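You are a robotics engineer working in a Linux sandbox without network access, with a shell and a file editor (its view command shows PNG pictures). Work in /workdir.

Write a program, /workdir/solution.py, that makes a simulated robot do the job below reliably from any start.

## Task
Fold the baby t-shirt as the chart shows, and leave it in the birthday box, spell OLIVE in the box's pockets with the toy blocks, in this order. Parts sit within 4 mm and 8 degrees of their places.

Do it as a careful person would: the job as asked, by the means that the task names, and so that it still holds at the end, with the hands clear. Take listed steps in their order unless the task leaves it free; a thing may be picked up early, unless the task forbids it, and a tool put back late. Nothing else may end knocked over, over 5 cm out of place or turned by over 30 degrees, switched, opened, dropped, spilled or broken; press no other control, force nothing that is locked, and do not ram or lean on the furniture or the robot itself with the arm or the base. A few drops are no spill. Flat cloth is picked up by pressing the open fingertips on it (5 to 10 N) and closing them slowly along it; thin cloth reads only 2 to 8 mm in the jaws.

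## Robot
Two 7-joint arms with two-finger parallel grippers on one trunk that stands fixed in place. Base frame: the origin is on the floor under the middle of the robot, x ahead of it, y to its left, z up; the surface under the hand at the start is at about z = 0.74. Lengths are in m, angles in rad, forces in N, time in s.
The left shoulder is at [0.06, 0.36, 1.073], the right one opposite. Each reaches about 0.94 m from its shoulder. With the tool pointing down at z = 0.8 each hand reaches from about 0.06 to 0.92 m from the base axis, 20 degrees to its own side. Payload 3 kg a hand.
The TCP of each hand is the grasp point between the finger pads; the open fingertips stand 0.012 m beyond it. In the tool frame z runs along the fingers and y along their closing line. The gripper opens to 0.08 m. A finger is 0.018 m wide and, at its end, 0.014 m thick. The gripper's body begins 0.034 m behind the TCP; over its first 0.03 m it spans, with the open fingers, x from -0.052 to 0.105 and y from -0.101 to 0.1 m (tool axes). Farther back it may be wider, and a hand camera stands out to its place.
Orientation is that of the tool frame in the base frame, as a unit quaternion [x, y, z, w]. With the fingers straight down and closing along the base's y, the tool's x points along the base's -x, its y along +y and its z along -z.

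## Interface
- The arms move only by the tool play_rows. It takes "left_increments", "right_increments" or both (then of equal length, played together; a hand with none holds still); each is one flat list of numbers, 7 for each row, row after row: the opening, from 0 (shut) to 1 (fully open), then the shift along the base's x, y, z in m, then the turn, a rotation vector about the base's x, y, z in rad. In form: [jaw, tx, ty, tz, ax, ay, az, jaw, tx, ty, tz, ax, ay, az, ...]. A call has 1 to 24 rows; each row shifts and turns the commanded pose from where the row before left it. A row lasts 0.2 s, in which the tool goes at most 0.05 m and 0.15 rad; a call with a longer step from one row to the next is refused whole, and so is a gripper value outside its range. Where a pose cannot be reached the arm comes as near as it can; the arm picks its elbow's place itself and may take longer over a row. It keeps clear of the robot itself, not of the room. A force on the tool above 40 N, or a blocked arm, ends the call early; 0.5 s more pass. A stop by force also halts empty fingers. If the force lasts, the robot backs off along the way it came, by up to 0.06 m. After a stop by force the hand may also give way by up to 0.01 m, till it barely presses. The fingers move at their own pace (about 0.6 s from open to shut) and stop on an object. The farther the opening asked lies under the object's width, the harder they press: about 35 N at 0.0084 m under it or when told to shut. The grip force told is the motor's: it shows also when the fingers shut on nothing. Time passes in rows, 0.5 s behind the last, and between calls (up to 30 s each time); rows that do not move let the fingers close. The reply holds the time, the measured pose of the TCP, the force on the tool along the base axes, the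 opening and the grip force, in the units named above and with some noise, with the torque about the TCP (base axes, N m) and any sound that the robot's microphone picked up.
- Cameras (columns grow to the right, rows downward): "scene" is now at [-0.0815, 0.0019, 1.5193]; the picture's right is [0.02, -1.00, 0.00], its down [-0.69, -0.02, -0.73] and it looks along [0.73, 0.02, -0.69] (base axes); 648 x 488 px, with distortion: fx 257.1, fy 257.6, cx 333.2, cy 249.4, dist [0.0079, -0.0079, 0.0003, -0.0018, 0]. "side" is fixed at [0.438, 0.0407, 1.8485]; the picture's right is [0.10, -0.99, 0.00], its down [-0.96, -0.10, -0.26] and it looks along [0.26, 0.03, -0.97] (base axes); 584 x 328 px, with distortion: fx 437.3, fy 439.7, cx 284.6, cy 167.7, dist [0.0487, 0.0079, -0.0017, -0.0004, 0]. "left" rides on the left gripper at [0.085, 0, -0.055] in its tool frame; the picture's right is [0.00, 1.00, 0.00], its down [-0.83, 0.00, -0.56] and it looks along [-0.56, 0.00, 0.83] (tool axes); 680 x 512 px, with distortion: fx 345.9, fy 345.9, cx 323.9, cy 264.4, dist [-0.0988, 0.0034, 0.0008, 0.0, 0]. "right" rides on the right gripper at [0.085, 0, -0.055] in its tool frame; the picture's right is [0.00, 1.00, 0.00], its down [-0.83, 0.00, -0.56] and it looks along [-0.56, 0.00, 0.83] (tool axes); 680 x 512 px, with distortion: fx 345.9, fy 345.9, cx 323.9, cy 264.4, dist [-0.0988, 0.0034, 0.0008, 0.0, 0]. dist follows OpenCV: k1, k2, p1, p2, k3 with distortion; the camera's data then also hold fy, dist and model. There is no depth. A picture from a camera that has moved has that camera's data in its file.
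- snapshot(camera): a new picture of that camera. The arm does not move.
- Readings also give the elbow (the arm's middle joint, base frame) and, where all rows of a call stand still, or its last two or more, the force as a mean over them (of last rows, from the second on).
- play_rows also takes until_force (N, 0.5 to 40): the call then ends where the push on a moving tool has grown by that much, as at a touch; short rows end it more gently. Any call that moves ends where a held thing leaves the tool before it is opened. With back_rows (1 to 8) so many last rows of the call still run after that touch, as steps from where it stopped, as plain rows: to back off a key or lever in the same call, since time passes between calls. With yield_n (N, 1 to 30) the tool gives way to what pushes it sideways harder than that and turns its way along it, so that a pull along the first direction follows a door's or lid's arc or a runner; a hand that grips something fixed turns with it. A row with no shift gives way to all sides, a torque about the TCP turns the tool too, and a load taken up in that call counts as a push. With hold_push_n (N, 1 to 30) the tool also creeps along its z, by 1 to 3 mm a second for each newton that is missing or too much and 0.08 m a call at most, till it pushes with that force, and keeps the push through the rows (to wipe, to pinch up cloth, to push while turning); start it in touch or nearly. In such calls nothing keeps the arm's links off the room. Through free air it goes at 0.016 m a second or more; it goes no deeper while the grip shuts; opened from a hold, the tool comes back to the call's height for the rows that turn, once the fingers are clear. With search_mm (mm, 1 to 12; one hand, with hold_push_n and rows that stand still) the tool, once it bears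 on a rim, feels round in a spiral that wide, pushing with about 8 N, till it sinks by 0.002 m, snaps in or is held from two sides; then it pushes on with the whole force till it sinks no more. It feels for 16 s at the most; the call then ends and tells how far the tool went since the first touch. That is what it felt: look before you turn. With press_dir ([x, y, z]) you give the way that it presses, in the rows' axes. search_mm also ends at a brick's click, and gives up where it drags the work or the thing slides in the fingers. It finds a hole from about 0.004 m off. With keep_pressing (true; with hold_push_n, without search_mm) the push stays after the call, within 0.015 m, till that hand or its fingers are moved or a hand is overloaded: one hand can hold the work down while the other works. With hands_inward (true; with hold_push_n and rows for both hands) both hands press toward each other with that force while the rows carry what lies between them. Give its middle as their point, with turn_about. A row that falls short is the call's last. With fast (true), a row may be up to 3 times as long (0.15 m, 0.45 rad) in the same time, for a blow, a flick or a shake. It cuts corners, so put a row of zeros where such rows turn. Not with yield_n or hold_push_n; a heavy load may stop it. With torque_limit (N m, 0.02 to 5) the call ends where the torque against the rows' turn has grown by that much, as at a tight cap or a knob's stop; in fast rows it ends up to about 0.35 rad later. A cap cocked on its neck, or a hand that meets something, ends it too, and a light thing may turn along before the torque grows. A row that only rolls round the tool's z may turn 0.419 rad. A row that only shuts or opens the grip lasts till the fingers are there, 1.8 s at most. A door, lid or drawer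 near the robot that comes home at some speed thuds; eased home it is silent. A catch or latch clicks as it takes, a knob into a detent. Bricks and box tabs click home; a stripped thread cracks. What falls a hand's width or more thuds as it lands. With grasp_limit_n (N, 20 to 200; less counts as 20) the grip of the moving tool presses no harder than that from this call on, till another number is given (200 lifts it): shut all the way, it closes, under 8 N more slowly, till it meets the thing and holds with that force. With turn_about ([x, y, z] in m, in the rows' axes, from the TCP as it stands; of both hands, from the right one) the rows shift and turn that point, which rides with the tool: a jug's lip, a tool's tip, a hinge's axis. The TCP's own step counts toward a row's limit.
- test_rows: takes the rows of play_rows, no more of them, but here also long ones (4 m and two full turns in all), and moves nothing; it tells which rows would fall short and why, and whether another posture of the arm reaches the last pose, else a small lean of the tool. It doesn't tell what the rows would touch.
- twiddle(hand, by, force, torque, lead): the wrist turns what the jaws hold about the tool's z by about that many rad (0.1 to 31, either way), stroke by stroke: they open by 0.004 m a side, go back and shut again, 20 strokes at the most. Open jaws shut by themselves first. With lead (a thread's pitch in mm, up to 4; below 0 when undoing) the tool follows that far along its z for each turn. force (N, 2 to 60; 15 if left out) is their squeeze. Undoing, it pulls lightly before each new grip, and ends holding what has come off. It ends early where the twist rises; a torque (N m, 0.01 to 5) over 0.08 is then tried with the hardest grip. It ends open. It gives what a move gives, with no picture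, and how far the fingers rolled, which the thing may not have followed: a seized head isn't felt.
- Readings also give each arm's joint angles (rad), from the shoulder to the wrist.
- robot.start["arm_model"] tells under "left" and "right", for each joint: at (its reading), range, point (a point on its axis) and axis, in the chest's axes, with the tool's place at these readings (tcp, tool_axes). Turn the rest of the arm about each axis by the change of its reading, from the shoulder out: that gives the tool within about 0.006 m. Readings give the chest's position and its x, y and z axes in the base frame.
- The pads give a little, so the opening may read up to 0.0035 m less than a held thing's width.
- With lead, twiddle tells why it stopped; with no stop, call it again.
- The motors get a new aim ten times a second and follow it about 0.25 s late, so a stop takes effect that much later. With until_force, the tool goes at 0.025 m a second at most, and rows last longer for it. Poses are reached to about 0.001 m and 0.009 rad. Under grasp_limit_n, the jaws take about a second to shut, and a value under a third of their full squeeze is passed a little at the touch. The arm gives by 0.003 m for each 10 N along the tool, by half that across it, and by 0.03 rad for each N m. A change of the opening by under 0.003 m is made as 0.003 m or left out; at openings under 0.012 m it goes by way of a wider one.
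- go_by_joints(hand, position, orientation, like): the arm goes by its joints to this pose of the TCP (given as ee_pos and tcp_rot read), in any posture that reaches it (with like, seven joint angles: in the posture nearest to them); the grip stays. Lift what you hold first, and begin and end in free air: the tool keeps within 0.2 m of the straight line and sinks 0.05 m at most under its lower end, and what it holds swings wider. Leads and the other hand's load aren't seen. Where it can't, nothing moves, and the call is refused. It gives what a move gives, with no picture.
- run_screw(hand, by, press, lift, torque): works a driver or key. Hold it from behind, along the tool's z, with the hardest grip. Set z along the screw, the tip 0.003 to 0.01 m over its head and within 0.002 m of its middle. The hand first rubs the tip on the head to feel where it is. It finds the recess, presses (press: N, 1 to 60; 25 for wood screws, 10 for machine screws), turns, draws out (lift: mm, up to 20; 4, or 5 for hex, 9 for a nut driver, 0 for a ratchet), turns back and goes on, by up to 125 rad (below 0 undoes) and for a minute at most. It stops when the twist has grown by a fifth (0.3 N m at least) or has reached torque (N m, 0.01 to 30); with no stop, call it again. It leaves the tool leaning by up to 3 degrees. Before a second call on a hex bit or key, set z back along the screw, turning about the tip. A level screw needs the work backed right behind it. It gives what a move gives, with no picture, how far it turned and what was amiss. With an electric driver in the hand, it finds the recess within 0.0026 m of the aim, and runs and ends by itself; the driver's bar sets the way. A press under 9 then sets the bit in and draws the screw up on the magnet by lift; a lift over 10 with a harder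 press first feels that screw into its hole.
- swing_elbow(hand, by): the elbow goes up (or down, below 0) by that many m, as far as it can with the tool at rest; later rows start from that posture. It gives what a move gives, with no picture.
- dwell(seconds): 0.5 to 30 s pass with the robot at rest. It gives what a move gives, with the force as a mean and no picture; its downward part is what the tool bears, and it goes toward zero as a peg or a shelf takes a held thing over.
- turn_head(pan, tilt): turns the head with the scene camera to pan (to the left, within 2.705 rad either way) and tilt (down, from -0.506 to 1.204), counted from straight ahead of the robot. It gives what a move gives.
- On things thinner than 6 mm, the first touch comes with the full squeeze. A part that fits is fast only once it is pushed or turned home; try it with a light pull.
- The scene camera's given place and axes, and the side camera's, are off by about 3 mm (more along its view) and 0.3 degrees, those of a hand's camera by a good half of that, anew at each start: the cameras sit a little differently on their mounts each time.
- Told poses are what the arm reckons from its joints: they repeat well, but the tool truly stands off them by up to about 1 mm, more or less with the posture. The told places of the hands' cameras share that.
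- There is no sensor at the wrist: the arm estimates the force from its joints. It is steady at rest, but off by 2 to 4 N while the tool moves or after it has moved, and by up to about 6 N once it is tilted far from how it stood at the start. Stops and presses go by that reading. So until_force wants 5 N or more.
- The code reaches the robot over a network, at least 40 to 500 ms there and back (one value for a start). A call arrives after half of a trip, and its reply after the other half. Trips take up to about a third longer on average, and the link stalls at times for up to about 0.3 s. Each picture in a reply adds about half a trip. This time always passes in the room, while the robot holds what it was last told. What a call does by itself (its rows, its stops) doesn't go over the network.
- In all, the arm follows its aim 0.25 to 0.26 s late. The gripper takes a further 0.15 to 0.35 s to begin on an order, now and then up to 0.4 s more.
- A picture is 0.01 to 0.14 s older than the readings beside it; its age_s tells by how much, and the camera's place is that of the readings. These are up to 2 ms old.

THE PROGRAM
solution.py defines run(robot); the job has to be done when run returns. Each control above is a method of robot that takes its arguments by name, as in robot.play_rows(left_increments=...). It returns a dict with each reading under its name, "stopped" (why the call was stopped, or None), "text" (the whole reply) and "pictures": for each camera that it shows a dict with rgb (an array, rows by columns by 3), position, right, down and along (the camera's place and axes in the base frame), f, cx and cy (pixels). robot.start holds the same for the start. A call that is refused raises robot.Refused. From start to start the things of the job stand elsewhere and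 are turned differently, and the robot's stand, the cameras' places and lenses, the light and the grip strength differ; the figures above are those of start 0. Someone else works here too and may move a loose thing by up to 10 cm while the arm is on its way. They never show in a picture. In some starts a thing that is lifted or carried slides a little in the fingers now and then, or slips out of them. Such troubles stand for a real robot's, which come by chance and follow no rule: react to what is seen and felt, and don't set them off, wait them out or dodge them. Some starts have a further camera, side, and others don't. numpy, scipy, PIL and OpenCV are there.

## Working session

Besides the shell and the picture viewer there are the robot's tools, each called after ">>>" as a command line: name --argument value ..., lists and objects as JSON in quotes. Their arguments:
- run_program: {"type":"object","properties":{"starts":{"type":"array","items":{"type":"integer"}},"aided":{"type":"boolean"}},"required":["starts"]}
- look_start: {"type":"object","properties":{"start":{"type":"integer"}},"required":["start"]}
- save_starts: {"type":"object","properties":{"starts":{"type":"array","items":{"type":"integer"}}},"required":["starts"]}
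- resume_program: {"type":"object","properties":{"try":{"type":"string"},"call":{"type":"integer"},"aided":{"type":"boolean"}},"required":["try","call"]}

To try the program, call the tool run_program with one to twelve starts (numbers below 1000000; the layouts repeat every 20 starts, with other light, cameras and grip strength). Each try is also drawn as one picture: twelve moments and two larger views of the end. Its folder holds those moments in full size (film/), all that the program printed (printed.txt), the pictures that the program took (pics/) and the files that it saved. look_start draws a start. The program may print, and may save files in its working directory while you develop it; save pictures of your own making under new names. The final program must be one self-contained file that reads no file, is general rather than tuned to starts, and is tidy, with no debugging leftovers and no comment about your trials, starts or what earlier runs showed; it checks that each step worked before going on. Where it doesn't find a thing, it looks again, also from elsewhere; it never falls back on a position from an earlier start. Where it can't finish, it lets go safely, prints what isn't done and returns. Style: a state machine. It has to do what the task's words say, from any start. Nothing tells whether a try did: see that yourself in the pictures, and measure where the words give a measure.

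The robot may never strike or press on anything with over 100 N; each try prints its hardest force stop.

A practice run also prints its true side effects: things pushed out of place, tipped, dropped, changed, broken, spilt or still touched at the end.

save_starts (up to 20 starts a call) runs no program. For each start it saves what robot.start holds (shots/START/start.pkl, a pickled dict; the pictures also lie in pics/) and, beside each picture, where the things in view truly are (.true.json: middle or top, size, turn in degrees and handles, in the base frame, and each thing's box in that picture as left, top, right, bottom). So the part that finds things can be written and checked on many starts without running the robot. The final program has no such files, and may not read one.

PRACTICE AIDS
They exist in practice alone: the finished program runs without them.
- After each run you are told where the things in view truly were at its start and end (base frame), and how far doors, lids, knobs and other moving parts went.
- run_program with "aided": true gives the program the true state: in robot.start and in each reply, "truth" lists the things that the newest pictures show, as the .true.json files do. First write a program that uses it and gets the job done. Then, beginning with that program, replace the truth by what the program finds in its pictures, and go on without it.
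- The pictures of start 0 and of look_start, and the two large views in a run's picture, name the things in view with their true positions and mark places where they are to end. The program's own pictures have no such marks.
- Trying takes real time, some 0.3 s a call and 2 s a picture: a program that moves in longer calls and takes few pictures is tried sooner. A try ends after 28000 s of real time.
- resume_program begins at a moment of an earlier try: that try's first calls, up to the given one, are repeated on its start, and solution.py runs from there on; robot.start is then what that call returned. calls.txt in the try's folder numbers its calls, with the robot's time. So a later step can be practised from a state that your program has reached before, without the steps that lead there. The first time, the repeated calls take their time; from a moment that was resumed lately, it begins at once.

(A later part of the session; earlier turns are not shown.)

```bash
cd /workdir && cp solution_040.py solution.py; for k in 46 52 32 55; do echo "=== $k"; sed -n '/survey/,$p' runs/041_start$k/log.txt | grep -v "truth\|tbox\|  box \|  tb \| seat \|choose\|over \|down \|pockets" | sed -E 's/      all.*(red[^)]*\)).*(ora[^)]*\))?.*/      all \1/' | awk '!/saw/ || /saw O/ || (/saw L/ && FILENAME ~ /55/)' | cut -c1-170 | head -48; done
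```

```text
=== 46
212 s: survey
      all red', [0.762, 0.28, 0.756], 0)
    saw O [0.7613 0.279 ] 8.1051 (0.772, True, 0.9495702385902405)
    letter O
222 s: fetch
    saw O [0.7618 0.2815] 8.0013 (0.772, True, 0.9245973825454712)
    took [-0.0602  0.0735 -0.8     0.0256 -0.0638 -0.2481] [-81.9731  -0.0638  -0.2481] 0.0312 37.6000
    letter O
239 s: insert
    saw O [ 0.6619 -0.0024] 0.6674 (0.772, True, 0.9287917613983154)
    took [-0.7221  0.5512  0.7    -0.0191  0.0833 -0.4047] [90.6483  0.0833 -0.4047] 0.0312 37.7000
    DROP at [ 0.7796 -0.1232  0.8466]
    the held thing left the tool
257 s: survey
      all red', [0.787, -0.14, 0.756], 0)
      all red', [0.787, -0.14, 0.756], 0)
      all red', [0.787, -0.14, 0.756], 0)
    the box is not to be seen
269 s: survey
      all red', [0.787, -0.14, 0.756], 0)
      all red', [0.787, -0.14, 0.756], 0)
      all red', [0.787, -0.14, 0.756], 0)
    the box is not to be seen
280 s: survey
      all red', [0.787, -0.14, 0.756], 0)
      all red', [0.787, -0.14, 0.756], 0)
      all red', [0.787, -0.14, 0.756], 0)
    the box is not to be seen
294 s: survey
      all red', [0.787, -0.14, 0.756], 0)
      all red', [0.787, -0.14, 0.756], 0)
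      all red', [0.787, -0.14, 0.756], 0)
    the box is not to be seen
307 s: survey
      all red', [0.787, -0.14, 0.756], 0)
      all red', [0.787, -0.14, 0.756], 0)
      all red', [0.787, -0.14, 0.756], 0)
    the box is not to be seen
320 s: survey
      all red', [0.787, -0.14, 0.756], 0)
      all red', [0.787, -0.14, 0.756], 0)
      all red', [0.787, -0.14, 0.756], 0)
    the box is not to be seen
332 s: survey
      all red', [0.787, -0.14, 0.756], 0)
      all red', [0.787, -0.14, 0.756], 0)
      all red', [0.787, -0.14, 0.756], 0)
    the box is not to be seen
=== 52
280 s: survey
      all red', [0.807, 0.37, 0.756], 0)
    saw O [0.8058 0.3692] 21.4972 (0.772, True, 0.9667922854423523)
    letter O
289 s: fetch
    saw O [0.8062 0.3705] 20.9054 (0.772, True, 0.8952099084854126)
    took [-0.2544  0.2945 -0.4    -0.3827  0.0364  0.2536] [-69.4773   0.0364   0.2536] 0.0000 31.5000
    the jaws did not shut on a block
304 s: survey
      all red', [0.853, 0.412, 0.756], 0)
    saw O [0.8518 0.4108] 18.5848 (0.772, True, 0.9621357917785645)
    letter O
314 s: fetch
    saw O [0.8536 0.4119] 17.4876 (0.772, True, 0.9416618347167969)
    took [ 0.4402 -0.0965  0.      0.0423  0.2809 -0.0408] [-176.2161   -1.7148   -0.1713] 0.0315 41.2000
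    letter O
337 s: insert
    saw O [ 0.6618 -0.0015] 4.5349 (0.772, True, 0.9294833540916443)
    took [-0.2905 -0.4742 -0.5     0.2471 -0.3238 -0.0135] [94.782  -0.3238 -0.0135] 0.0315 41.1000
    DROP at [ 0.7215 -0.0635  0.8438]
    the held thing left the tool
356 s: survey
      all red', [0.723, -0.062, 0.756], 0)
    saw O [ 0.7244 -0.0646] 3.1537 (0.772, True, 0.9764484763145447)
    saw O [ 0.7244 -0.0646] 3.1537 (0.772, True, 0.9764484763145447)
    letter O
365 s: insert
    saw O [ 0.7244 -0.0641] 3.1674 (0.772, True, 0.9393835663795471)
    took [-0.3075 -0.2892  0.3    -0.1674  0.3242  0.0085] [92.9999  0.3242  0.0085] 0.0312 41.4000
    DROP at [ 0.7534 -0.0948  0.8419]
    the held thing left the tool
381 s: survey
      all red', [0.752, -0.089, 0.756], 0)
    saw O [ 0.753  -0.0915] 1.6735 (0.772, True, 0.9787734746932983)
    saw O [ 0.753  -0.0915] 1.6735 (0.772, True, 0.9787734746932983)
    letter O
390 s: insert
    saw O [ 0.7532 -0.0912] 1.8298 (0.772, True, 0.9426465034484863)
    took [-0.1518  0.6052  0.6    -0.0471 -0.162  -0.0025] [91.7828 -0.162  -0.0025] 0.0312 40.9000
    DROP at [ 0.8123 -0.1547  0.8466]
    the held thing left the tool
407 s: survey
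      all red', [0.816, -0.142, 0.756], 0)
      all red', [0.816, -0.142, 0.756], 0)
      all red', [0.816, -0.142, 0.756], 0)
    the box is not to be seen
424 s: survey
      all red', [0.816, -0.142, 0.756], 0)
=== 32
282 s: survey
      all red', [0.807, 0.37, 0.756], 0)
    saw O [0.805  0.3686] 21.5856 (0.772, True, 0.9635539650917053)
    letter O
293 s: fetch
    saw O [0.8061 0.37  ] 21.3038 (0.772, True, 0.9202383756637573)
    took [ 0.1718  0.0358  0.3    -0.1143 -0.0298  0.1593] [-68.8105  -0.0298   0.1593] 0.0313 36.8000
    letter O
313 s: insert
    saw O [ 0.6599 -0.0026] 0.3113 (0.772, True, 0.9202565550804138)
    took [ 0.0006 -0.3631  0.1     0.0937  0.2421  0.2438] [90.4049  0.2421  0.2438] 0.0313 37.1000
    DROP at [ 0.8087 -0.1559  0.8482]
    the held thing left the tool
331 s: survey
      all red', [0.833, -0.107, 0.756], 90)
    saw O [ 0.83   -0.1097] 19.7198 (0.772, False, 0.918952465057373)
    saw O [ 0.83   -0.1097] 19.7198 (0.772, False, 0.918952465057373)
      all red', [0.833, -0.107, 0.756], 90)
    saw O [ 0.83   -0.1097] 19.7198 (0.772, False, 0.918952465057373)
    saw O [ 0.83   -0.1097] 19.7198 (0.772, False, 0.918952465057373)
    letter O
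348 s: fetch
    saw O [ 0.8347 -0.1072] 20.7117 (0.772, False, 0.8731691241264343)
    took [-0.1645  0.3359  0.2    -0.4125 -0.1159  0.0862] [197.6584  -8.1966  -2.5505] 0.0316 36.7000
    letter O
371 s: roll
    saw O [ 0.658  -0.0006] 17.2088 (0.772, False, 0.9062654972076416)
    took [0.2011 0.0972 0.1    0.1702 0.2267 0.0346] [17.379   0.2267  0.0346] 0.0313 37.1000
    saw O [0.6599 0.0005] 90.2768 (0.772, False, 0.8805707097053528)
    took [ 0.0105 -0.1432 -0.2     0.0944  0.4826  0.0732] [-179.6288  -44.5169   -0.1442] 0.0316 36.7000
431 s: survey
      all red', [0.664, 0.002, 0.756], 0)
    saw O [ 0.6617 -0.0012] -89.3242 (0.772, True, 0.9726310968399048)
    saw O [ 0.6617 -0.0012] -89.3242 (0.772, True, 0.9726310968399048)
    letter O
442 s: insert
    saw O [0.6612 0.001 ] -89.0836 (0.772, True, 0.9273204803466797)
    took [-0.6467  0.2268 -0.8     0.0003 -0.0028  0.3438] [ 0.9167 -0.0028  0.3438] 0.0000 28.5000
    the jaws did not shut on a block
456 s: survey
      all red', [0.707, -0.084, 0.756], 0)
    saw O [ 0.7051 -0.087 ] -88.5599 (0.772, True, 0.9656494855880737)
    saw O [ 0.7051 -0.087 ] -88.5599 (0.772, True, 0.9656494855880737)
    letter O
464 s: insert
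    saw O [ 0.7048 -0.0852] -88.2684 (0.772, True, 0.937423050403595)
    took [-0.512   0.0913 -0.2    -0.1274  0.3469 -0.2243] [ 1.6042  0.3469 -0.2243] 0.0313 36.8000
    DROP at [ 0.8145 -0.168   0.8483]
=== 55
264 s: survey
      all red', [0.84, 0.305, 0.756], 0)
    saw O [0.8391 0.3056] 45.1452 (0.772, True, 0.9674424529075623)
    letter O
274 s: fetch
    saw O [0.8389 0.3059] 45.1218 (0.772, True, 0.8903498649597168)
    took [ 0.3547  0.4335  0.1    -0.1501 -0.2117  0.0877] [-45.0282  -0.2117   0.0877] 0.0316 21.4000
    letter O
293 s: insert
    saw O [ 0.6604 -0.0018] -0.5764 (0.772, True, 0.9409905672073364)
    took [ 0.154  -0.1595  0.6     0.1715 -0.     -0.    ] [89.5951 -0.     -0.    ] 0.0316 20.7000
    slid 0.8737 0.0000
    touch [-0.0725  0.0233 -8.9    -0.      0.4984  0.2941]
    letter L
319 s: fetch
    took [-0.616  -0.2374  0.2    -0.1133 -0.1671 -0.3216] [-91.7828  -0.1671  -0.3216] 0.0316 21.2000
    letter L
341 s: insert
    took [ 0.5001  0.0633  0.4     0.1644 -0.1625  0.1616] [90.3242 -0.1625  0.1616] 0.0316 21.0000
    STOP 158 stopped in row 2 (right hand): the held thing left the tool; the commanded pose is now the measured one
    stopped in row 2 (right hand): the held thing left the tool; the commanded pose is now the measured one
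357 s: survey
      all red', [0.841, -0.203, 0.779], 0)
      all red', [0.841, -0.203, 0.779], 0)
    letter L
374 s: roll
    the L is no longer where it was
381 s: survey
      all red', [0.841, -0.203, 0.779], 0)
      all red', [0.841, -0.203, 0.779], 0)
    letter L
400 s: roll
    the L is no longer where it was
408 s: survey
      all red', [0.841, -0.203, 0.779], 0)
      all red', [0.841, -0.203, 0.779], 0)
    letter L
426 s: roll
    the L is no longer where it was
434 s: survey
      all red', [0.841, -0.203, 0.779], 0)
      all red', [0.841, -0.203, 0.779], 0)
    letter L
451 s: roll
    the L is no longer where it was
458 s: survey
      all red', [0.841, -0.203, 0.779], 0)
      all red', [0.841, -0.203, 0.779], 0)
```

```bash
cd /workdir; ls; wc -l src/*.py; ls runs | grep 041
```

```text
__pycache__
bites.py
bl.py
bt.py
e_shirt_013.py
e_shirt_016.py
e_shirt_022.py
e_shirt_024.py
e_shirt_026.py
e_shirt_032.py
e_shirt_033.py
exp009.py
exp010.py
exp013.py
exp014.py
exp016.py
exp017.py
exp022.py
exp023.py
exp024.py
exp025.py
exp026.py
exp032.py
exp033.py
exp034.py
exp035.py
exp037.py
expall.py
expdrop.py
expflip.py
exppeel.py
expres.py
fake.py
fake2.py
fake3.py
fake4.py
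fake5.py
fake6.py
fin.py
fin2.py
fin3.py
fl.sh
fl2.py
flat.pkl
fv.py
lg.py
lib0.py
lib1.py
lib2.py
lib3.py
log.txt
m.py
mk.sh
nk.py
o.py
pics
pk.py
pk2.py
pl.py
plan.py
pv.py
runs
rv.sh
seq.py
seq9.py
shots
sk.py
sm.py
solution.py
solution_039.py
solution_040.py
sp.py
src
src_036
src_039
src_040
st.py
start0
summ.py
t1.py
t10.py
t11.py
t12.py
t13.py
t14.py
t15.py
t16.py
t17.py
t18.py
t19.py
t2.py
t20.py
t21.py
t22.py
t23.py
t24.py
t25.py
t26.py
t27.py
t3.py
t4.py
t5.py
t6.py
t7.py
t8.py
t9.py
tb1.py
tb2.py
tb3.py
tb4.py
tb5.py
tb6.py
tb7.py
tf1.py
tf2.py
tf3.py
tp.py
ts1.py
tv.py
tv2.py
v
vis.py
wd.py
wrap_shirt.py
  345 src/a_base.py
  117 src/b_shirt_vision.py
   58 src/c_box_vision.py
  192 src/cc_block_vision.py
   45 src/d_room.py
   33 src/dd_machine.py
  558 src/e_shirt.py
  335 src/f_blocks.py
   24 src/g_run.py
 1707 total
041_start109
041_start32
041_start34
041_start36
041_start40
041_start43
041_start45
041_start46
041_start51
041_start52
041_start53
041_start55
```

```bash
cd /workdir; cat src/c_box_vision.py; cat src/d_room.py
```

```text
# ---------------------------------------------------------------- seeing the box

# The box's frame has its origin in the middle pocket; u points from the box's front to its back.
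BOX_MIDDLE, BOX_FRONT, BOX_BAR, BOX_BACK, BOX_SIDE = -0.116, -0.267, -0.031, 0.035, 0.126
BOX_FLOOR, RIM, POCKET_FLOOR = 0.744, 0.772, 0.762
POCKETS = np.array([[0.0, 0.096 - 0.048 * k] for k in range(5)])
POCKET = 0.033
BOX_WALLS = along_polygon(np.array([[BOX_BAR, 1], [BOX_BAR, -1], [BOX_FRONT, -1], [BOX_FRONT, 1],
                                    [BOX_BACK, 1], [BOX_BACK, -1], [BOX_BAR, -1]]) * [1, BOX_SIDE])


def square(side, count=8):
    """Points on a square's sides, clear of its corners."""
    line = np.stack([np.full(count, side / 2), np.linspace(-0.012, 0.012, count)], -1)
    return np.concatenate([turned(line, a) for a in (0, 90, 180, 270)])


def pink_places(picture, near, half, pixel):
    view = TopView(picture, RIM, near, half, pixel, blur=0.7)
    pink = (view.r - view.g > 0.035) & (view.r - view.g < 0.17) & (view.b - view.g > -0.012) & (view.r > view.b)
    count, labels, stats, _ = cv2.connectedComponentsWithStats(closed(pink, 5).astype(np.uint8))
    long_ones = [k for k in range(1, count) if stats[k, 2:4].max() * pixel > 0.09]
    return view.places[np.isin(labels, long_ones) & pink]


def fit_pockets(picture, guess, which, shift, pixel):
    """The box's frame from the rims of some pockets, and how clearly they showed."""
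    view = TopView(picture, RIM, guess.origin, 0.15, pixel)
    gap = 2 * pixel
    points = np.concatenate([POCKETS[k] + square(POCKET + side * gap) for side in (1, -1) for k in which])
    weights = np.repeat([2, -2], len(points) // 2) / len(points)
    green = np.where(view.seen, view.image[..., 1], np.median(view.image[..., 1]))
    return view.best_frame(np.log(green + 10), points, weights, guess, shift, 2.0)


def find_box(picture, near, empty):
    """The box's frame, in a picture taken from above it; or None."""
    pink = pink_places(picture, near, 0.28, 0.001)
    if len(pink) < 500:
        return None
    angle = wrapped(cv2.minAreaRect(pink.astype(np.float32))[2], 0, 90)
    low, high = np.percentile(turned(pink, -angle), (0.5, 99.5), axis=0)
    if abs(high[1] - low[1] - 2 * BOX_SIDE - 0.008) > 0.015:
        return None
    frame = Frame(turned([low[0] - BOX_FRONT + 0.004, (low[1] + high[1]) / 2], angle), angle)
    if not empty:
        return frame
    frame, clearness = fit_pockets(picture, frame, empty, 0.008, 0.001)
    return frame if clearness > 0.08 else None


def rough_box(picture):
    """The box's frame to within a few centimetres, from afar; or None."""
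    pink = pink_places(picture, (0.73, -0.1), (0.22, 0.65), 0.003)
    if len(pink) < 30:
        return None
    pink = pink[np.abs(pink[:, 1] - np.median(pink[:, 1])) < 2.2 * BOX_SIDE]
    return Frame((pink[:, 0].min() - BOX_FRONT + 0.02, (pink[:, 1].min() + pink[:, 1].max()) / 2), 0)
# ---------------------------------------------------------------- where things are

class Room:
    """Keeps track of the table's edge, the heap and the box."""

    def __init__(self, arms):
        self.arms = arms
        self.heap = self.edge = self.box = None
        self.empty_pockets = range(len(POCKETS))
        self.read_scene(arms.robot.start["pictures"].get("scene") or arms.picture("scene"))
        for pan in (0.0, -0.4, 0.4):
            if self.heap is not None and self.edge and self.box:
                return
            self.look_round(pan)
        if self.heap is None or not self.edge or not self.box:
            raise Trouble("the shirt, the table or the box is not to be seen")

    def read_scene(self, picture):
        outline = shirt_outline(picture, (0.72, 0.0), 0.76, 0.003, (0.25, 0.7))
        if outline is not None:
            self.heap = middle_of(outline)
            self.edge = self.edge or table_edge(picture, self.heap[1])
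        self.box = rough_box(picture) or self.box

    def look_round(self, pan):
        """Looks with the head's camera, with the hands out of its way."""
        self.arms.rise(HANDS, 0.9)
        self.arms.move({h: [pose((0.4, 0.55 * SIDE[h]), 1.0, 0)] for h in HANDS}, exact=False)
        self.arms.robot.turn_head(pan=pan, tilt=0.8)
        self.read_scene(self.arms.picture("scene"))

    def look_at_box(self):
        """Finds the box anew with the right hand's camera, and gives the picture."""
        for attempt, z in enumerate((1.08, 1.18, 1.1)):
            if attempt == 2:
                self.look_round(-0.3)
            middle = self.box.world([BOX_MIDDLE, 0])
            self.arms.go("right", camera_pose(middle - (0.065, 0), z, 0, 16), jaw=1.0)
            picture = self.arms.picture("right")
            box = find_box(picture, middle, self.empty_pockets)
            print("    box", box and (box.origin, box.angle))  # dbg
            if box:
                self.box = box
                return picture
        raise Trouble("the box is not to be seen")
```

```bash
cd /workdir; cat src/f_blocks.py; cat src/g_run.py; cat src/dd_machine.py
```

```text
# ---------------------------------------------------------------- spelling the name

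BELOW_TOP, HOVER, CARRY = 0.005, 0.08, 0.84
UPRIGHT_REACH, FARTHEST, WRIST_RANGE = 0.783, 0.872, 140
BLOCK_OPENING = 0.56
BLOCK_EDGE = along_polygon(BLOCK / 2 * np.array([[1, 1], [1, -1], [-1, -1], [-1, 1], [1, 1]]))

Grasp = namedtuple("Grasp", "hand pose opening")


def wrist_twist(hand, place, yaw):
    return abs(yaw - easy_yaw(hand, place))


def within_reach(block):
    return min(distance_from(h, block.frame.origin) for h in HANDS) < FARTHEST + 0.025


class SpellName(Machine):
    """The left hand brings each block to the middle of the table; the right hand sets it into its pocket."""

    MOST_STEPS, MOST_TROUBLES = 110, 14

    def __init__(self, arms, room):
        super().__init__(arms, room)
        self.blocks = {}
        self.seated = set()
        self.letter = NAME[0]

    def rest(self, hand):
        y = 0.42 if hand == "left" else min(-0.42, self.room.box.origin[1] - 0.1)
        return pose((0.5, y), 0.98, 0)

    def pocket(self, letter):
        return self.room.box.world(POCKETS[NAME.index(letter)])

    # -- planning

    def obstacles(self, letter):
        """Points on the edges of all that stands as high as the fingertips when they take this block."""
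        tips = self.blocks[letter].top - BELOW_TOP - 0.014
        edges = [b.frame.world(BLOCK_EDGE) for n, b in self.blocks.items() if n != letter and b.top > tips]
        return np.concatenate(edges + [self.room.box.world(BOX_WALLS) if RIM > tips else np.full((1, 2), 9.0)])

    def clearance(self, letter, grasp):
        """The gap between the things around and the open fingers, or the body of a leaning hand."""
        u, v = Frame(grasp.pose[:2], grasp.pose[3]).local(self.obstacles(letter)).T
        gap = np.maximum(np.abs(u) - 0.012, np.abs(v) - grasp.opening * FULL_OPENING / 2 - 0.018).min()
        if np.linalg.norm(grasp.pose[4:]) > 15:
            gap = min(gap, np.maximum(np.abs(u - 0.075) - 0.055, np.abs(v) - 0.105).min())
        return gap

    def upright_grasp(self, letter, hand, angle):
        """The grasp from straight above, turned by an angle from the block's letter."""
        block = self.blocks[letter]
        yaw = wrapped(block.frame.angle + angle, easy_yaw(hand, block.frame.origin))
        return Grasp(hand, pose(block.frame.origin, block.top - BELOW_TOP, yaw), BLOCK_OPENING)

    def far_grasp(self, letter, hand):
        """The grasp with the arm stretched out; the jaws turn the block square as they shut."""
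        frame = self.blocks[letter].frame
        back = SHOULDER[hand][:2] - frame.origin
        short = np.clip(np.linalg.norm(back) - FARTHEST, 0.0, 0.016)
        yaw = wrapped(angle_of(back), easy_yaw(hand, frame.origin))
        width = BLOCK * np.abs(heading(yaw - frame.angle)).sum()
        place = frame.origin + short * unit(back)
        return Grasp(hand, in_reach(hand, pose(place, ON_TABLE - 0.007, yaw)), (width + 0.014) / FULL_OPENING)

    def best_grasp(self, letter, turn=0.0):
        """The grasp with room for the fingers, and for the wrist to turn the block by so much."""
        block = self.blocks[letter]
        hand = min(HANDS, key=lambda h: distance_from(h, block.frame.origin))
        if distance_from(hand, block.frame.origin) > UPRIGHT_REACH and block.top == ON_TABLE:
            return self.far_grasp(letter, hand)

        def worth(grasp):
            yaw = grasp.pose[3]
            twist = max(wrist_twist(hand, grasp.pose, yaw), wrist_twist(hand, self.middle(), yaw + turn))
            return min(self.clearance(letter, grasp), 0.008) - twist * 2e-5 - 0.1 * (twist > WRIST_RANGE)

        return max((self.upright_grasp(letter, hand, angle) for angle in (0, 90, 180, 270)), key=worth)

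    def ready(self, letter):
        """Whether the right hand can take this block as its pocket needs it."""
        block, grasp = self.blocks[letter], self.upright_grasp(letter, "right", 90)
        return (block.letter_up and block.top == ON_TABLE and distance_from("right", grasp.pose) < UPRIGHT_REACH
                and wrist_twist("right", grasp.pose, grasp.pose[3]) < WRIST_RANGE and self.clearance(letter, grasp) > 0)

    def middle(self):
        return np.array([self.room.edge + 0.14, 0.0])

    def free_spot(self, letter, room):
        """A place that both hands reach, with so much room around it or else the most."""
        spots = [self.middle() + (x, y) for x in np.arange(-0.05, 0.1, 0.01) for y in np.arange(-0.2, 0.2, 0.01)]
        spots = np.array([spot for spot in spots if not over_box(self.room.box, spot)
                          and max(distance_from(h, spot) for h in HANDS) < UPRIGHT_REACH - 0.015])
        taken = [b.frame.world(BLOCK_EDGE) for n, b in self.blocks.items() if n != letter]
        gaps = cKDTree(np.concatenate(taken + [self.room.box.world(BOX_WALLS)])).query(spots)[0]
        return spots[np.argmax(np.minimum(gaps, room) - 0.1 * np.linalg.norm(spots - self.middle(), axis=1))]

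    # -- looking

    def visit(self, hand, goal, jaw=None):
        """Takes a hand to a pose, and the other one out of its way."""
        self.arms.rise(HANDS, CARRY)
        other = HANDS[hand == "left"]
        if np.linalg.norm(self.arms.pose(other)[:2] - goal[:2]) < 0.3:
            self.arms.go(other, self.rest(other), exact=False)
        self.arms.move({hand: [goal], other: [self.rest(other)]}, jaw={hand: jaw})

    def lookouts(self):
        """Poses to search from: first from above, then from low in front, where the blocks' sides show."""
        high = [camera_pose((0.64, y), 1.1, 0, 12) for y in (self.room.heap[1] + 0.27, 0.0, 0.55)]
        low = [camera_pose((self.room.edge - 0.09, y), 1.02, 0) for y in (0.48, 0.2, -0.08, -0.3, -0.55)]
        return high + low + [camera_pose((0.66, y), 1.1, 0, 12) for y in (-0.6, -0.15, 0.2)]

    def note(self, block):
        """Remembers a block. O and I read the same both ways up, so they keep the turn that they had."""
        letter = block.letter
        if letter in "OI":
            before = self.blocks[letter].frame.angle if letter in self.blocks else self.room.box.angle
            block = block._replace(frame=Frame(block.frame.origin, wrapped(block.frame.angle, before, 180)))
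        self.blocks[letter] = block
        print("    saw", letter, block.frame.origin, block.frame.angle, block[2:])  # dbg

    def look_closely(self, grasp):
        """Looks at the block from above its grasp, and tells whether it lies as was thought."""
        before = self.blocks[self.letter]
        self.visit(grasp.hand, raised(grasp.pose, HOVER), jaw=1.0)
        sightings = find_blocks(self.arms.picture(grasp.hand), self.letter, before.frame.origin, 0.13, self.room.box)
        found = best_sightings(sightings, [b for b in self.blocks.values() if b is not before])
        if not found:
            raise Trouble(f"the {self.letter} is no longer where it was")
        self.note(found[0])
        block = self.blocks[self.letter]
        turn = wrapped(block.frame.angle - before.frame.angle, 0, 360 if block.letter_up else 90)
        return gap_between(block, before) < 0.015 and abs(turn) < 15 and block.letter_up == before.letter_up

    def sits_in_pocket(self, picture, letter, slack):
        guess = Frame(self.pocket(letter), self.room.box.angle)
        block = refine_top(picture, match_top(picture, guess, IN_POCKET, letter, 10))
        turn = wrapped(block.frame.angle - guess.angle, 0, 180 if letter in "OI" else 360)
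        print("    seat", letter, (block.frame.origin - guess.origin) * 1000, turn, block[2:])  # dbg
        if not (block.letter_up and block.likeness > 0.72 and abs(turn) < 5
                and np.linalg.norm(block.frame.origin - guess.origin) < slack):
            return False
        self.blocks[letter] = block
        return True

    def slid_down(self, picture, above_foot):
        """How far the block has slid down in the right hand's jaws, from the dot on the side toward the camera."""
        now = self.arms.pose("right")
        face = side_face(Frame(now[:2], now[3] + 180), now[2] - above_foot + BLOCK)
        likeness, _, _, (rise, _) = match_face(picture, face, self.letter, 12)
        print("    slid", likeness, rise)  # dbg
        return -rise if likeness > 0.6 and rise < -0.0015 else 0.0

    # -- handling blocks

    def holds_block(self, hand):
        return self.arms.grip(hand) > 5 and 0.024 < self.arms.width(hand) < 0.048

    def take(self, grasp):
        """Grasps the block and lifts it; gives the pose at which it was grasped."""
        hand = grasp.hand
        self.arms.go(hand, raised(grasp.pose, 0.022), jaw=grasp.opening, step=0.02)
        if self.arms.go(hand, grasp.pose, until_force=12):
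            raise Trouble("the fingers came down on something")
        self.arms.set_jaws([hand], 0.0)
        held = self.arms.pose(hand)
        print("    took", (held - grasp.pose) * [1000, 1000, 1000, 1, 1, 1], held[3:], self.arms.width(hand), self.arms.grip(hand))  # dbg
        if not self.holds_block(hand):
            raise Trouble("the jaws did not shut on a block")
        self.arms.go(hand, at_height(held, max(CARRY, held[2] + 0.05)))
        return held

    def set_down(self, hand, goal):
        self.arms.go(hand, at_height(goal, self.arms.pose(hand)[2]), raised(goal, 0.016))
        if not self.holds_block(hand):
            raise Slipped("the block has left the jaws")
        self.arms.go(hand, raised(goal, -0.003), until_force=6)
        print("    down", self.arms.pose(hand) - goal)  # dbg
        self.arms.set_jaws([hand], self.arms.width(hand) / FULL_OPENING + 0.2)
        self.arms.rise([hand], CARRY)

    def shift_block(self, turn, room):
        """Carries the block to a free spot and turns it on the way."""
        letter, grasp = self.letter, self.best_grasp(self.letter, turn)
        block, leaning = self.blocks[letter], grasp.pose[4:].any()
        spot = self.free_spot(letter, 0.14 if leaning else room)
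        self.visit(grasp.hand, raised(grasp.pose, HOVER))
        held = self.take(grasp)
        if leaning:
            turn = wrapped(held[3] - block.frame.angle, 0, 90)
        z = held[2] - (block.top - ON_TABLE)
        self.set_down(grasp.hand, pose(spot, z, held[3] + (0 if leaning else turn), held[4:]))
        self.blocks[letter] = block._replace(frame=Frame(spot, block.frame.angle + turn), top=ON_TABLE)

    def letter_side(self):
        """The way that a tipped block's letter faces; if no side shows it, any side will do."""
        frame = self.blocks[self.letter].frame
        sides = [wrapped(frame.angle + 90 * k, 180) for k in range(4)]
        for first in (0, 2):
            yaws = {h: wrapped(sides[first] + 225, easy_yaw(h, frame.origin)) for h in HANDS}
            hand = min(HANDS, key=lambda h: wrist_twist(h, frame.origin, yaws[h]))
            self.visit(hand, pose(frame.origin - 0.025 * heading(yaws[hand]), 0.83, yaws[hand]), jaw=1.0)
            picture = self.arms.picture(hand)
            for side in sides[first:first + 2]:
                if shows_letter(picture, self.blocks[self.letter], side):
                    return side
        return min(sides, key=lambda side: abs(side - 180))

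    def recover(self, state):
        """Sets a block that is still held down on the table."""
        for hand in filter(self.holds_block, HANDS):
            try:
                self.arms.rise([hand], CARRY)
                spot = self.free_spot(self.letter, 0.07)
                self.set_down(hand, pose(spot, ON_TABLE - BELOW_TOP, self.arms.pose(hand)[3]))
            except Trouble as trouble:
                print("   ", trouble)
        self.arms.let_go()
        return self.survey

    # -- states

    def survey(self):
        """Finds the box, the blocks that sit in their pockets, and the other blocks."""
        def unsure(letter):
            enough = 0.78 if count > 2 else 0.93
            return letter not in self.seated and (letter not in self.blocks or trust(self.blocks[letter]) < enough)

        self.visit("right", camera_pose(self.room.box.world([BOX_MIDDLE - 0.065, 0]), 1.08, 0, 16), jaw=1.0)
        self.room.empty_pockets = [k for k, n in enumerate(NAME) if n not in self.seated]
        picture = self.room.look_at_box()
        self.blocks = {}
        self.seated = {n for n in NAME if self.sits_in_pocket(picture, n, 0.006 if n in self.seated else 0.003)}
        seated, sightings = dict(self.blocks), []
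        for count, look in enumerate(self.lookouts() + [None]):
            for letter in filter(unsure, NAME):
                found = find_blocks(picture, letter, (0.75, picture["position"][1]), (0.24, 0.34), self.room.box)
                sightings += filter(within_reach, found)
            self.blocks = dict(seated)
            for block in best_sightings(sightings, seated.values()):
                self.note(block)
            if look is None or not any(map(unsure, NAME)):
                break
            hand = "left" if look[1] > 0.05 else "right"
            self.visit(hand, look, jaw=1.0)
            picture = self.arms.picture(hand)
        return self.choose if set(self.blocks) - self.seated else None

    def choose(self):
        """Picks the next letter, or first a block that is in its way."""
        loose = [n for n in NAME if n in self.blocks and n not in self.seated]
        if not loose:
            return self.survey
        strays = [n for n in loose if self.blocks[n].top > ON_TABLE]
        others = sorted((n for n in loose[1:] if not self.ready(n)),
                        key=lambda n: gap_between(self.blocks[n], self.blocks[loose[0]]))
        free = [n for n in loose[:1] + others if self.ready(n) or self.clearance(n, self.best_grasp(n)) > 0]
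        self.letter = (strays + free + loose)[0]
        print("    letter", self.letter)  # dbg
        block = self.blocks[self.letter]
        if self.ready(self.letter):
            return self.insert
        at_hand = block.top == ON_TABLE and all(distance_from(h, block.frame.origin) < UPRIGHT_REACH for h in HANDS)
        return self.roll if at_hand and not block.letter_up else self.fetch

    def fetch(self):
        """Brings the block to the middle of the table, with its letter upright."""
        def turn():
            block = self.blocks[self.letter]
            return wrapped(self.room.box.angle - block.frame.angle, 0, 360 if block.letter_up else 90)

        if self.look_closely(self.best_grasp(self.letter, turn())):
            self.shift_block(turn(), 0.08)
        return self.choose

    def roll(self):
        """Turns a tipped block's letter toward the robot, and then up."""
        if not self.look_closely(self.best_grasp(self.letter)):
            return self.choose
        self.shift_block(180 - self.letter_side(), 0.14)
        hand = self.best_grasp(self.letter).hand
        quarters = round((180 - self.blocks[self.letter].frame.angle) / 90)
        if not self.look_closely(self.upright_grasp(self.letter, hand, 90 * quarters)):
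            return self.choose
        block = self.blocks[self.letter]
        yaw = wrapped(block.frame.angle, 180, 90) - 360 * (hand == "left")
        leaning = pose(block.frame.origin + 0.006 * heading(yaw), 0.763, yaw, 45 * heading(yaw))
        self.arms.go(hand, raised(leaning, 0.06))
        self.take(Grasp(hand, leaning, BLOCK_OPENING))
        self.set_down(hand, pose(block.frame.origin, 0.77, yaw, -24 * heading(yaw)))
        return self.survey

    def insert(self):
        """Sets the block into its pocket, and looks whether it sits there."""
        letter, arms = self.letter, self.arms
        if not self.look_closely(self.upright_grasp(letter, "right", 90)):
            return self.choose
        held = self.take(self.upright_grasp(letter, "right", 90))
        in_hand = Frame(held[:2], held[3]).local(self.blocks[letter].frame.origin)[0]
        above_foot = held[2] - TABLE
        yaw = self.room.box.angle + 90
        arms.go("right", pose(self.pocket(letter) + 0.02 * heading(yaw), 0.85, yaw))
        first = NAME.index(letter)
        empty = [k for k in range(first, min(first + 2, len(NAME))) if NAME[k] not in self.seated]
        picture = arms.picture("right")
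        above_foot += self.slid_down(picture, above_foot)
        box, clearness = fit_pockets(picture, self.room.box, empty, 0.008, 0.0004)
        print("    pockets", box.origin, box.angle, clearness)  # dbg
        if clearness < 0.1:
            raise Trouble("the pocket is not where it was")
        self.room.box, yaw = box, box.angle + 90
        goal = pose(self.pocket(letter) - in_hand * heading(yaw), RIM + above_foot, yaw)
        lean = in_reach("right", raised(goal, POCKET_FLOOR - RIM))[4:]
        goal = pose(goal[:2] + above_foot * np.radians(lean), goal[2], yaw, lean)
        arms.go("right", at_height(goal, 0.84), raised(goal, 0.009), step=0.02)
        print("    over", (arms.pose("right") - goal) * [1000, 1000, 1000, 1, 1, 1], lean)  # dbg
        arms.go("right", raised(goal, 0.005))
        print("    over", (arms.pose("right") - goal) * [1000, 1000, 1000, 1, 1, 1])  # dbg
        arms.go("right", raised(goal, POCKET_FLOOR - RIM), until_force=6)
        print("    touch", (arms.pose("right") - goal) * [1000, 1000, 1000, 1, 1, 1])  # dbg
        if arms.pose("right")[2] > goal[2] - 0.005:
            arms.set_jaws(["right"], 0.0, 0.0, hold_push_n=8, search_mm=4)
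            print("    felt", (arms.pose("right") - goal) * [1000, 1000, 1000, 1, 1, 1], arms.reading["text"][:300])  # dbg
        if arms.pose("right")[2] > goal[2] - 0.003:
            raise Trouble("the block does not go into its pocket")
        arms.set_jaws(["right"], 0.52)
        arms.go("right", at_height(arms.pose("right"), 0.82), pose(self.pocket(letter), 0.87, yaw))
        if not self.sits_in_pocket(arms.picture("right"), letter, 0.003):
            raise Trouble("the block does not sit in its pocket")
        self.seated.add(letter)
        return self.choose
# ---------------------------------------------------------------- the job

def run(robot):
    arms = Arms(robot)
    undone = {"shirt": ["the shirt is not folded into the box"], "name": ["the name is not spelled"]}
    try:
        room = Room(arms)
        shirt = FoldShirt(arms, room)
        shirt.run(shirt.open_heap)
        undone["shirt"] = shirt.faults
        name = SpellName(arms, room)
        try:
            name.run(name.survey)
        finally:
            undone["name"] = [f"the {letter} is not in its pocket" for letter in NAME if letter not in name.seated]
        undone["shirt"] = shirt.faults_of(*shirt.look_in_box())
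    except Exception as trouble:
        print("Giving up:", repr(trouble))
    try:
        arms.let_go()
    except (Trouble, robot.Refused) as trouble:
        print("The hands could not be lifted clear:", trouble)
    undone = undone["shirt"] + undone["name"]
    print("Not done: " + "; ".join(undone) + "." if undone else "Done.")
# ---------------------------------------------------------------- the state machine

class Machine:
    """Runs states: each is a method that does one step and returns the next state, or None at the end."""

    MOST_STEPS, MOST_TROUBLES = 40, 8

    def __init__(self, arms, room):
        self.arms, self.room = arms, room
        self.visits = Counter()

    def recover(self, state):
        """Makes the hands safe after a state went wrong, and names the state to go on with."""
        self.arms.let_go()
        return state

    def steps_left(self):
        return self.MOST_STEPS - sum(self.visits.values())

    def run(self, state):
        troubles, failed = 0, False
        while state:
            if not self.steps_left() or troubles > self.MOST_TROUBLES:
                raise Trouble(f"too many tries; the last step was {state.__name__}")
            try:
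                if failed:
                    state, failed = self.recover(state), False
                print(f"{self.arms.reading['time_s']:.0f} s: {state.__name__}")
                self.visits[state.__name__] += 1
                state = state()
            except (Trouble, self.arms.robot.Refused) as trouble:
                print("   ", trouble)
                troubles, failed = troubles + 1, True
```

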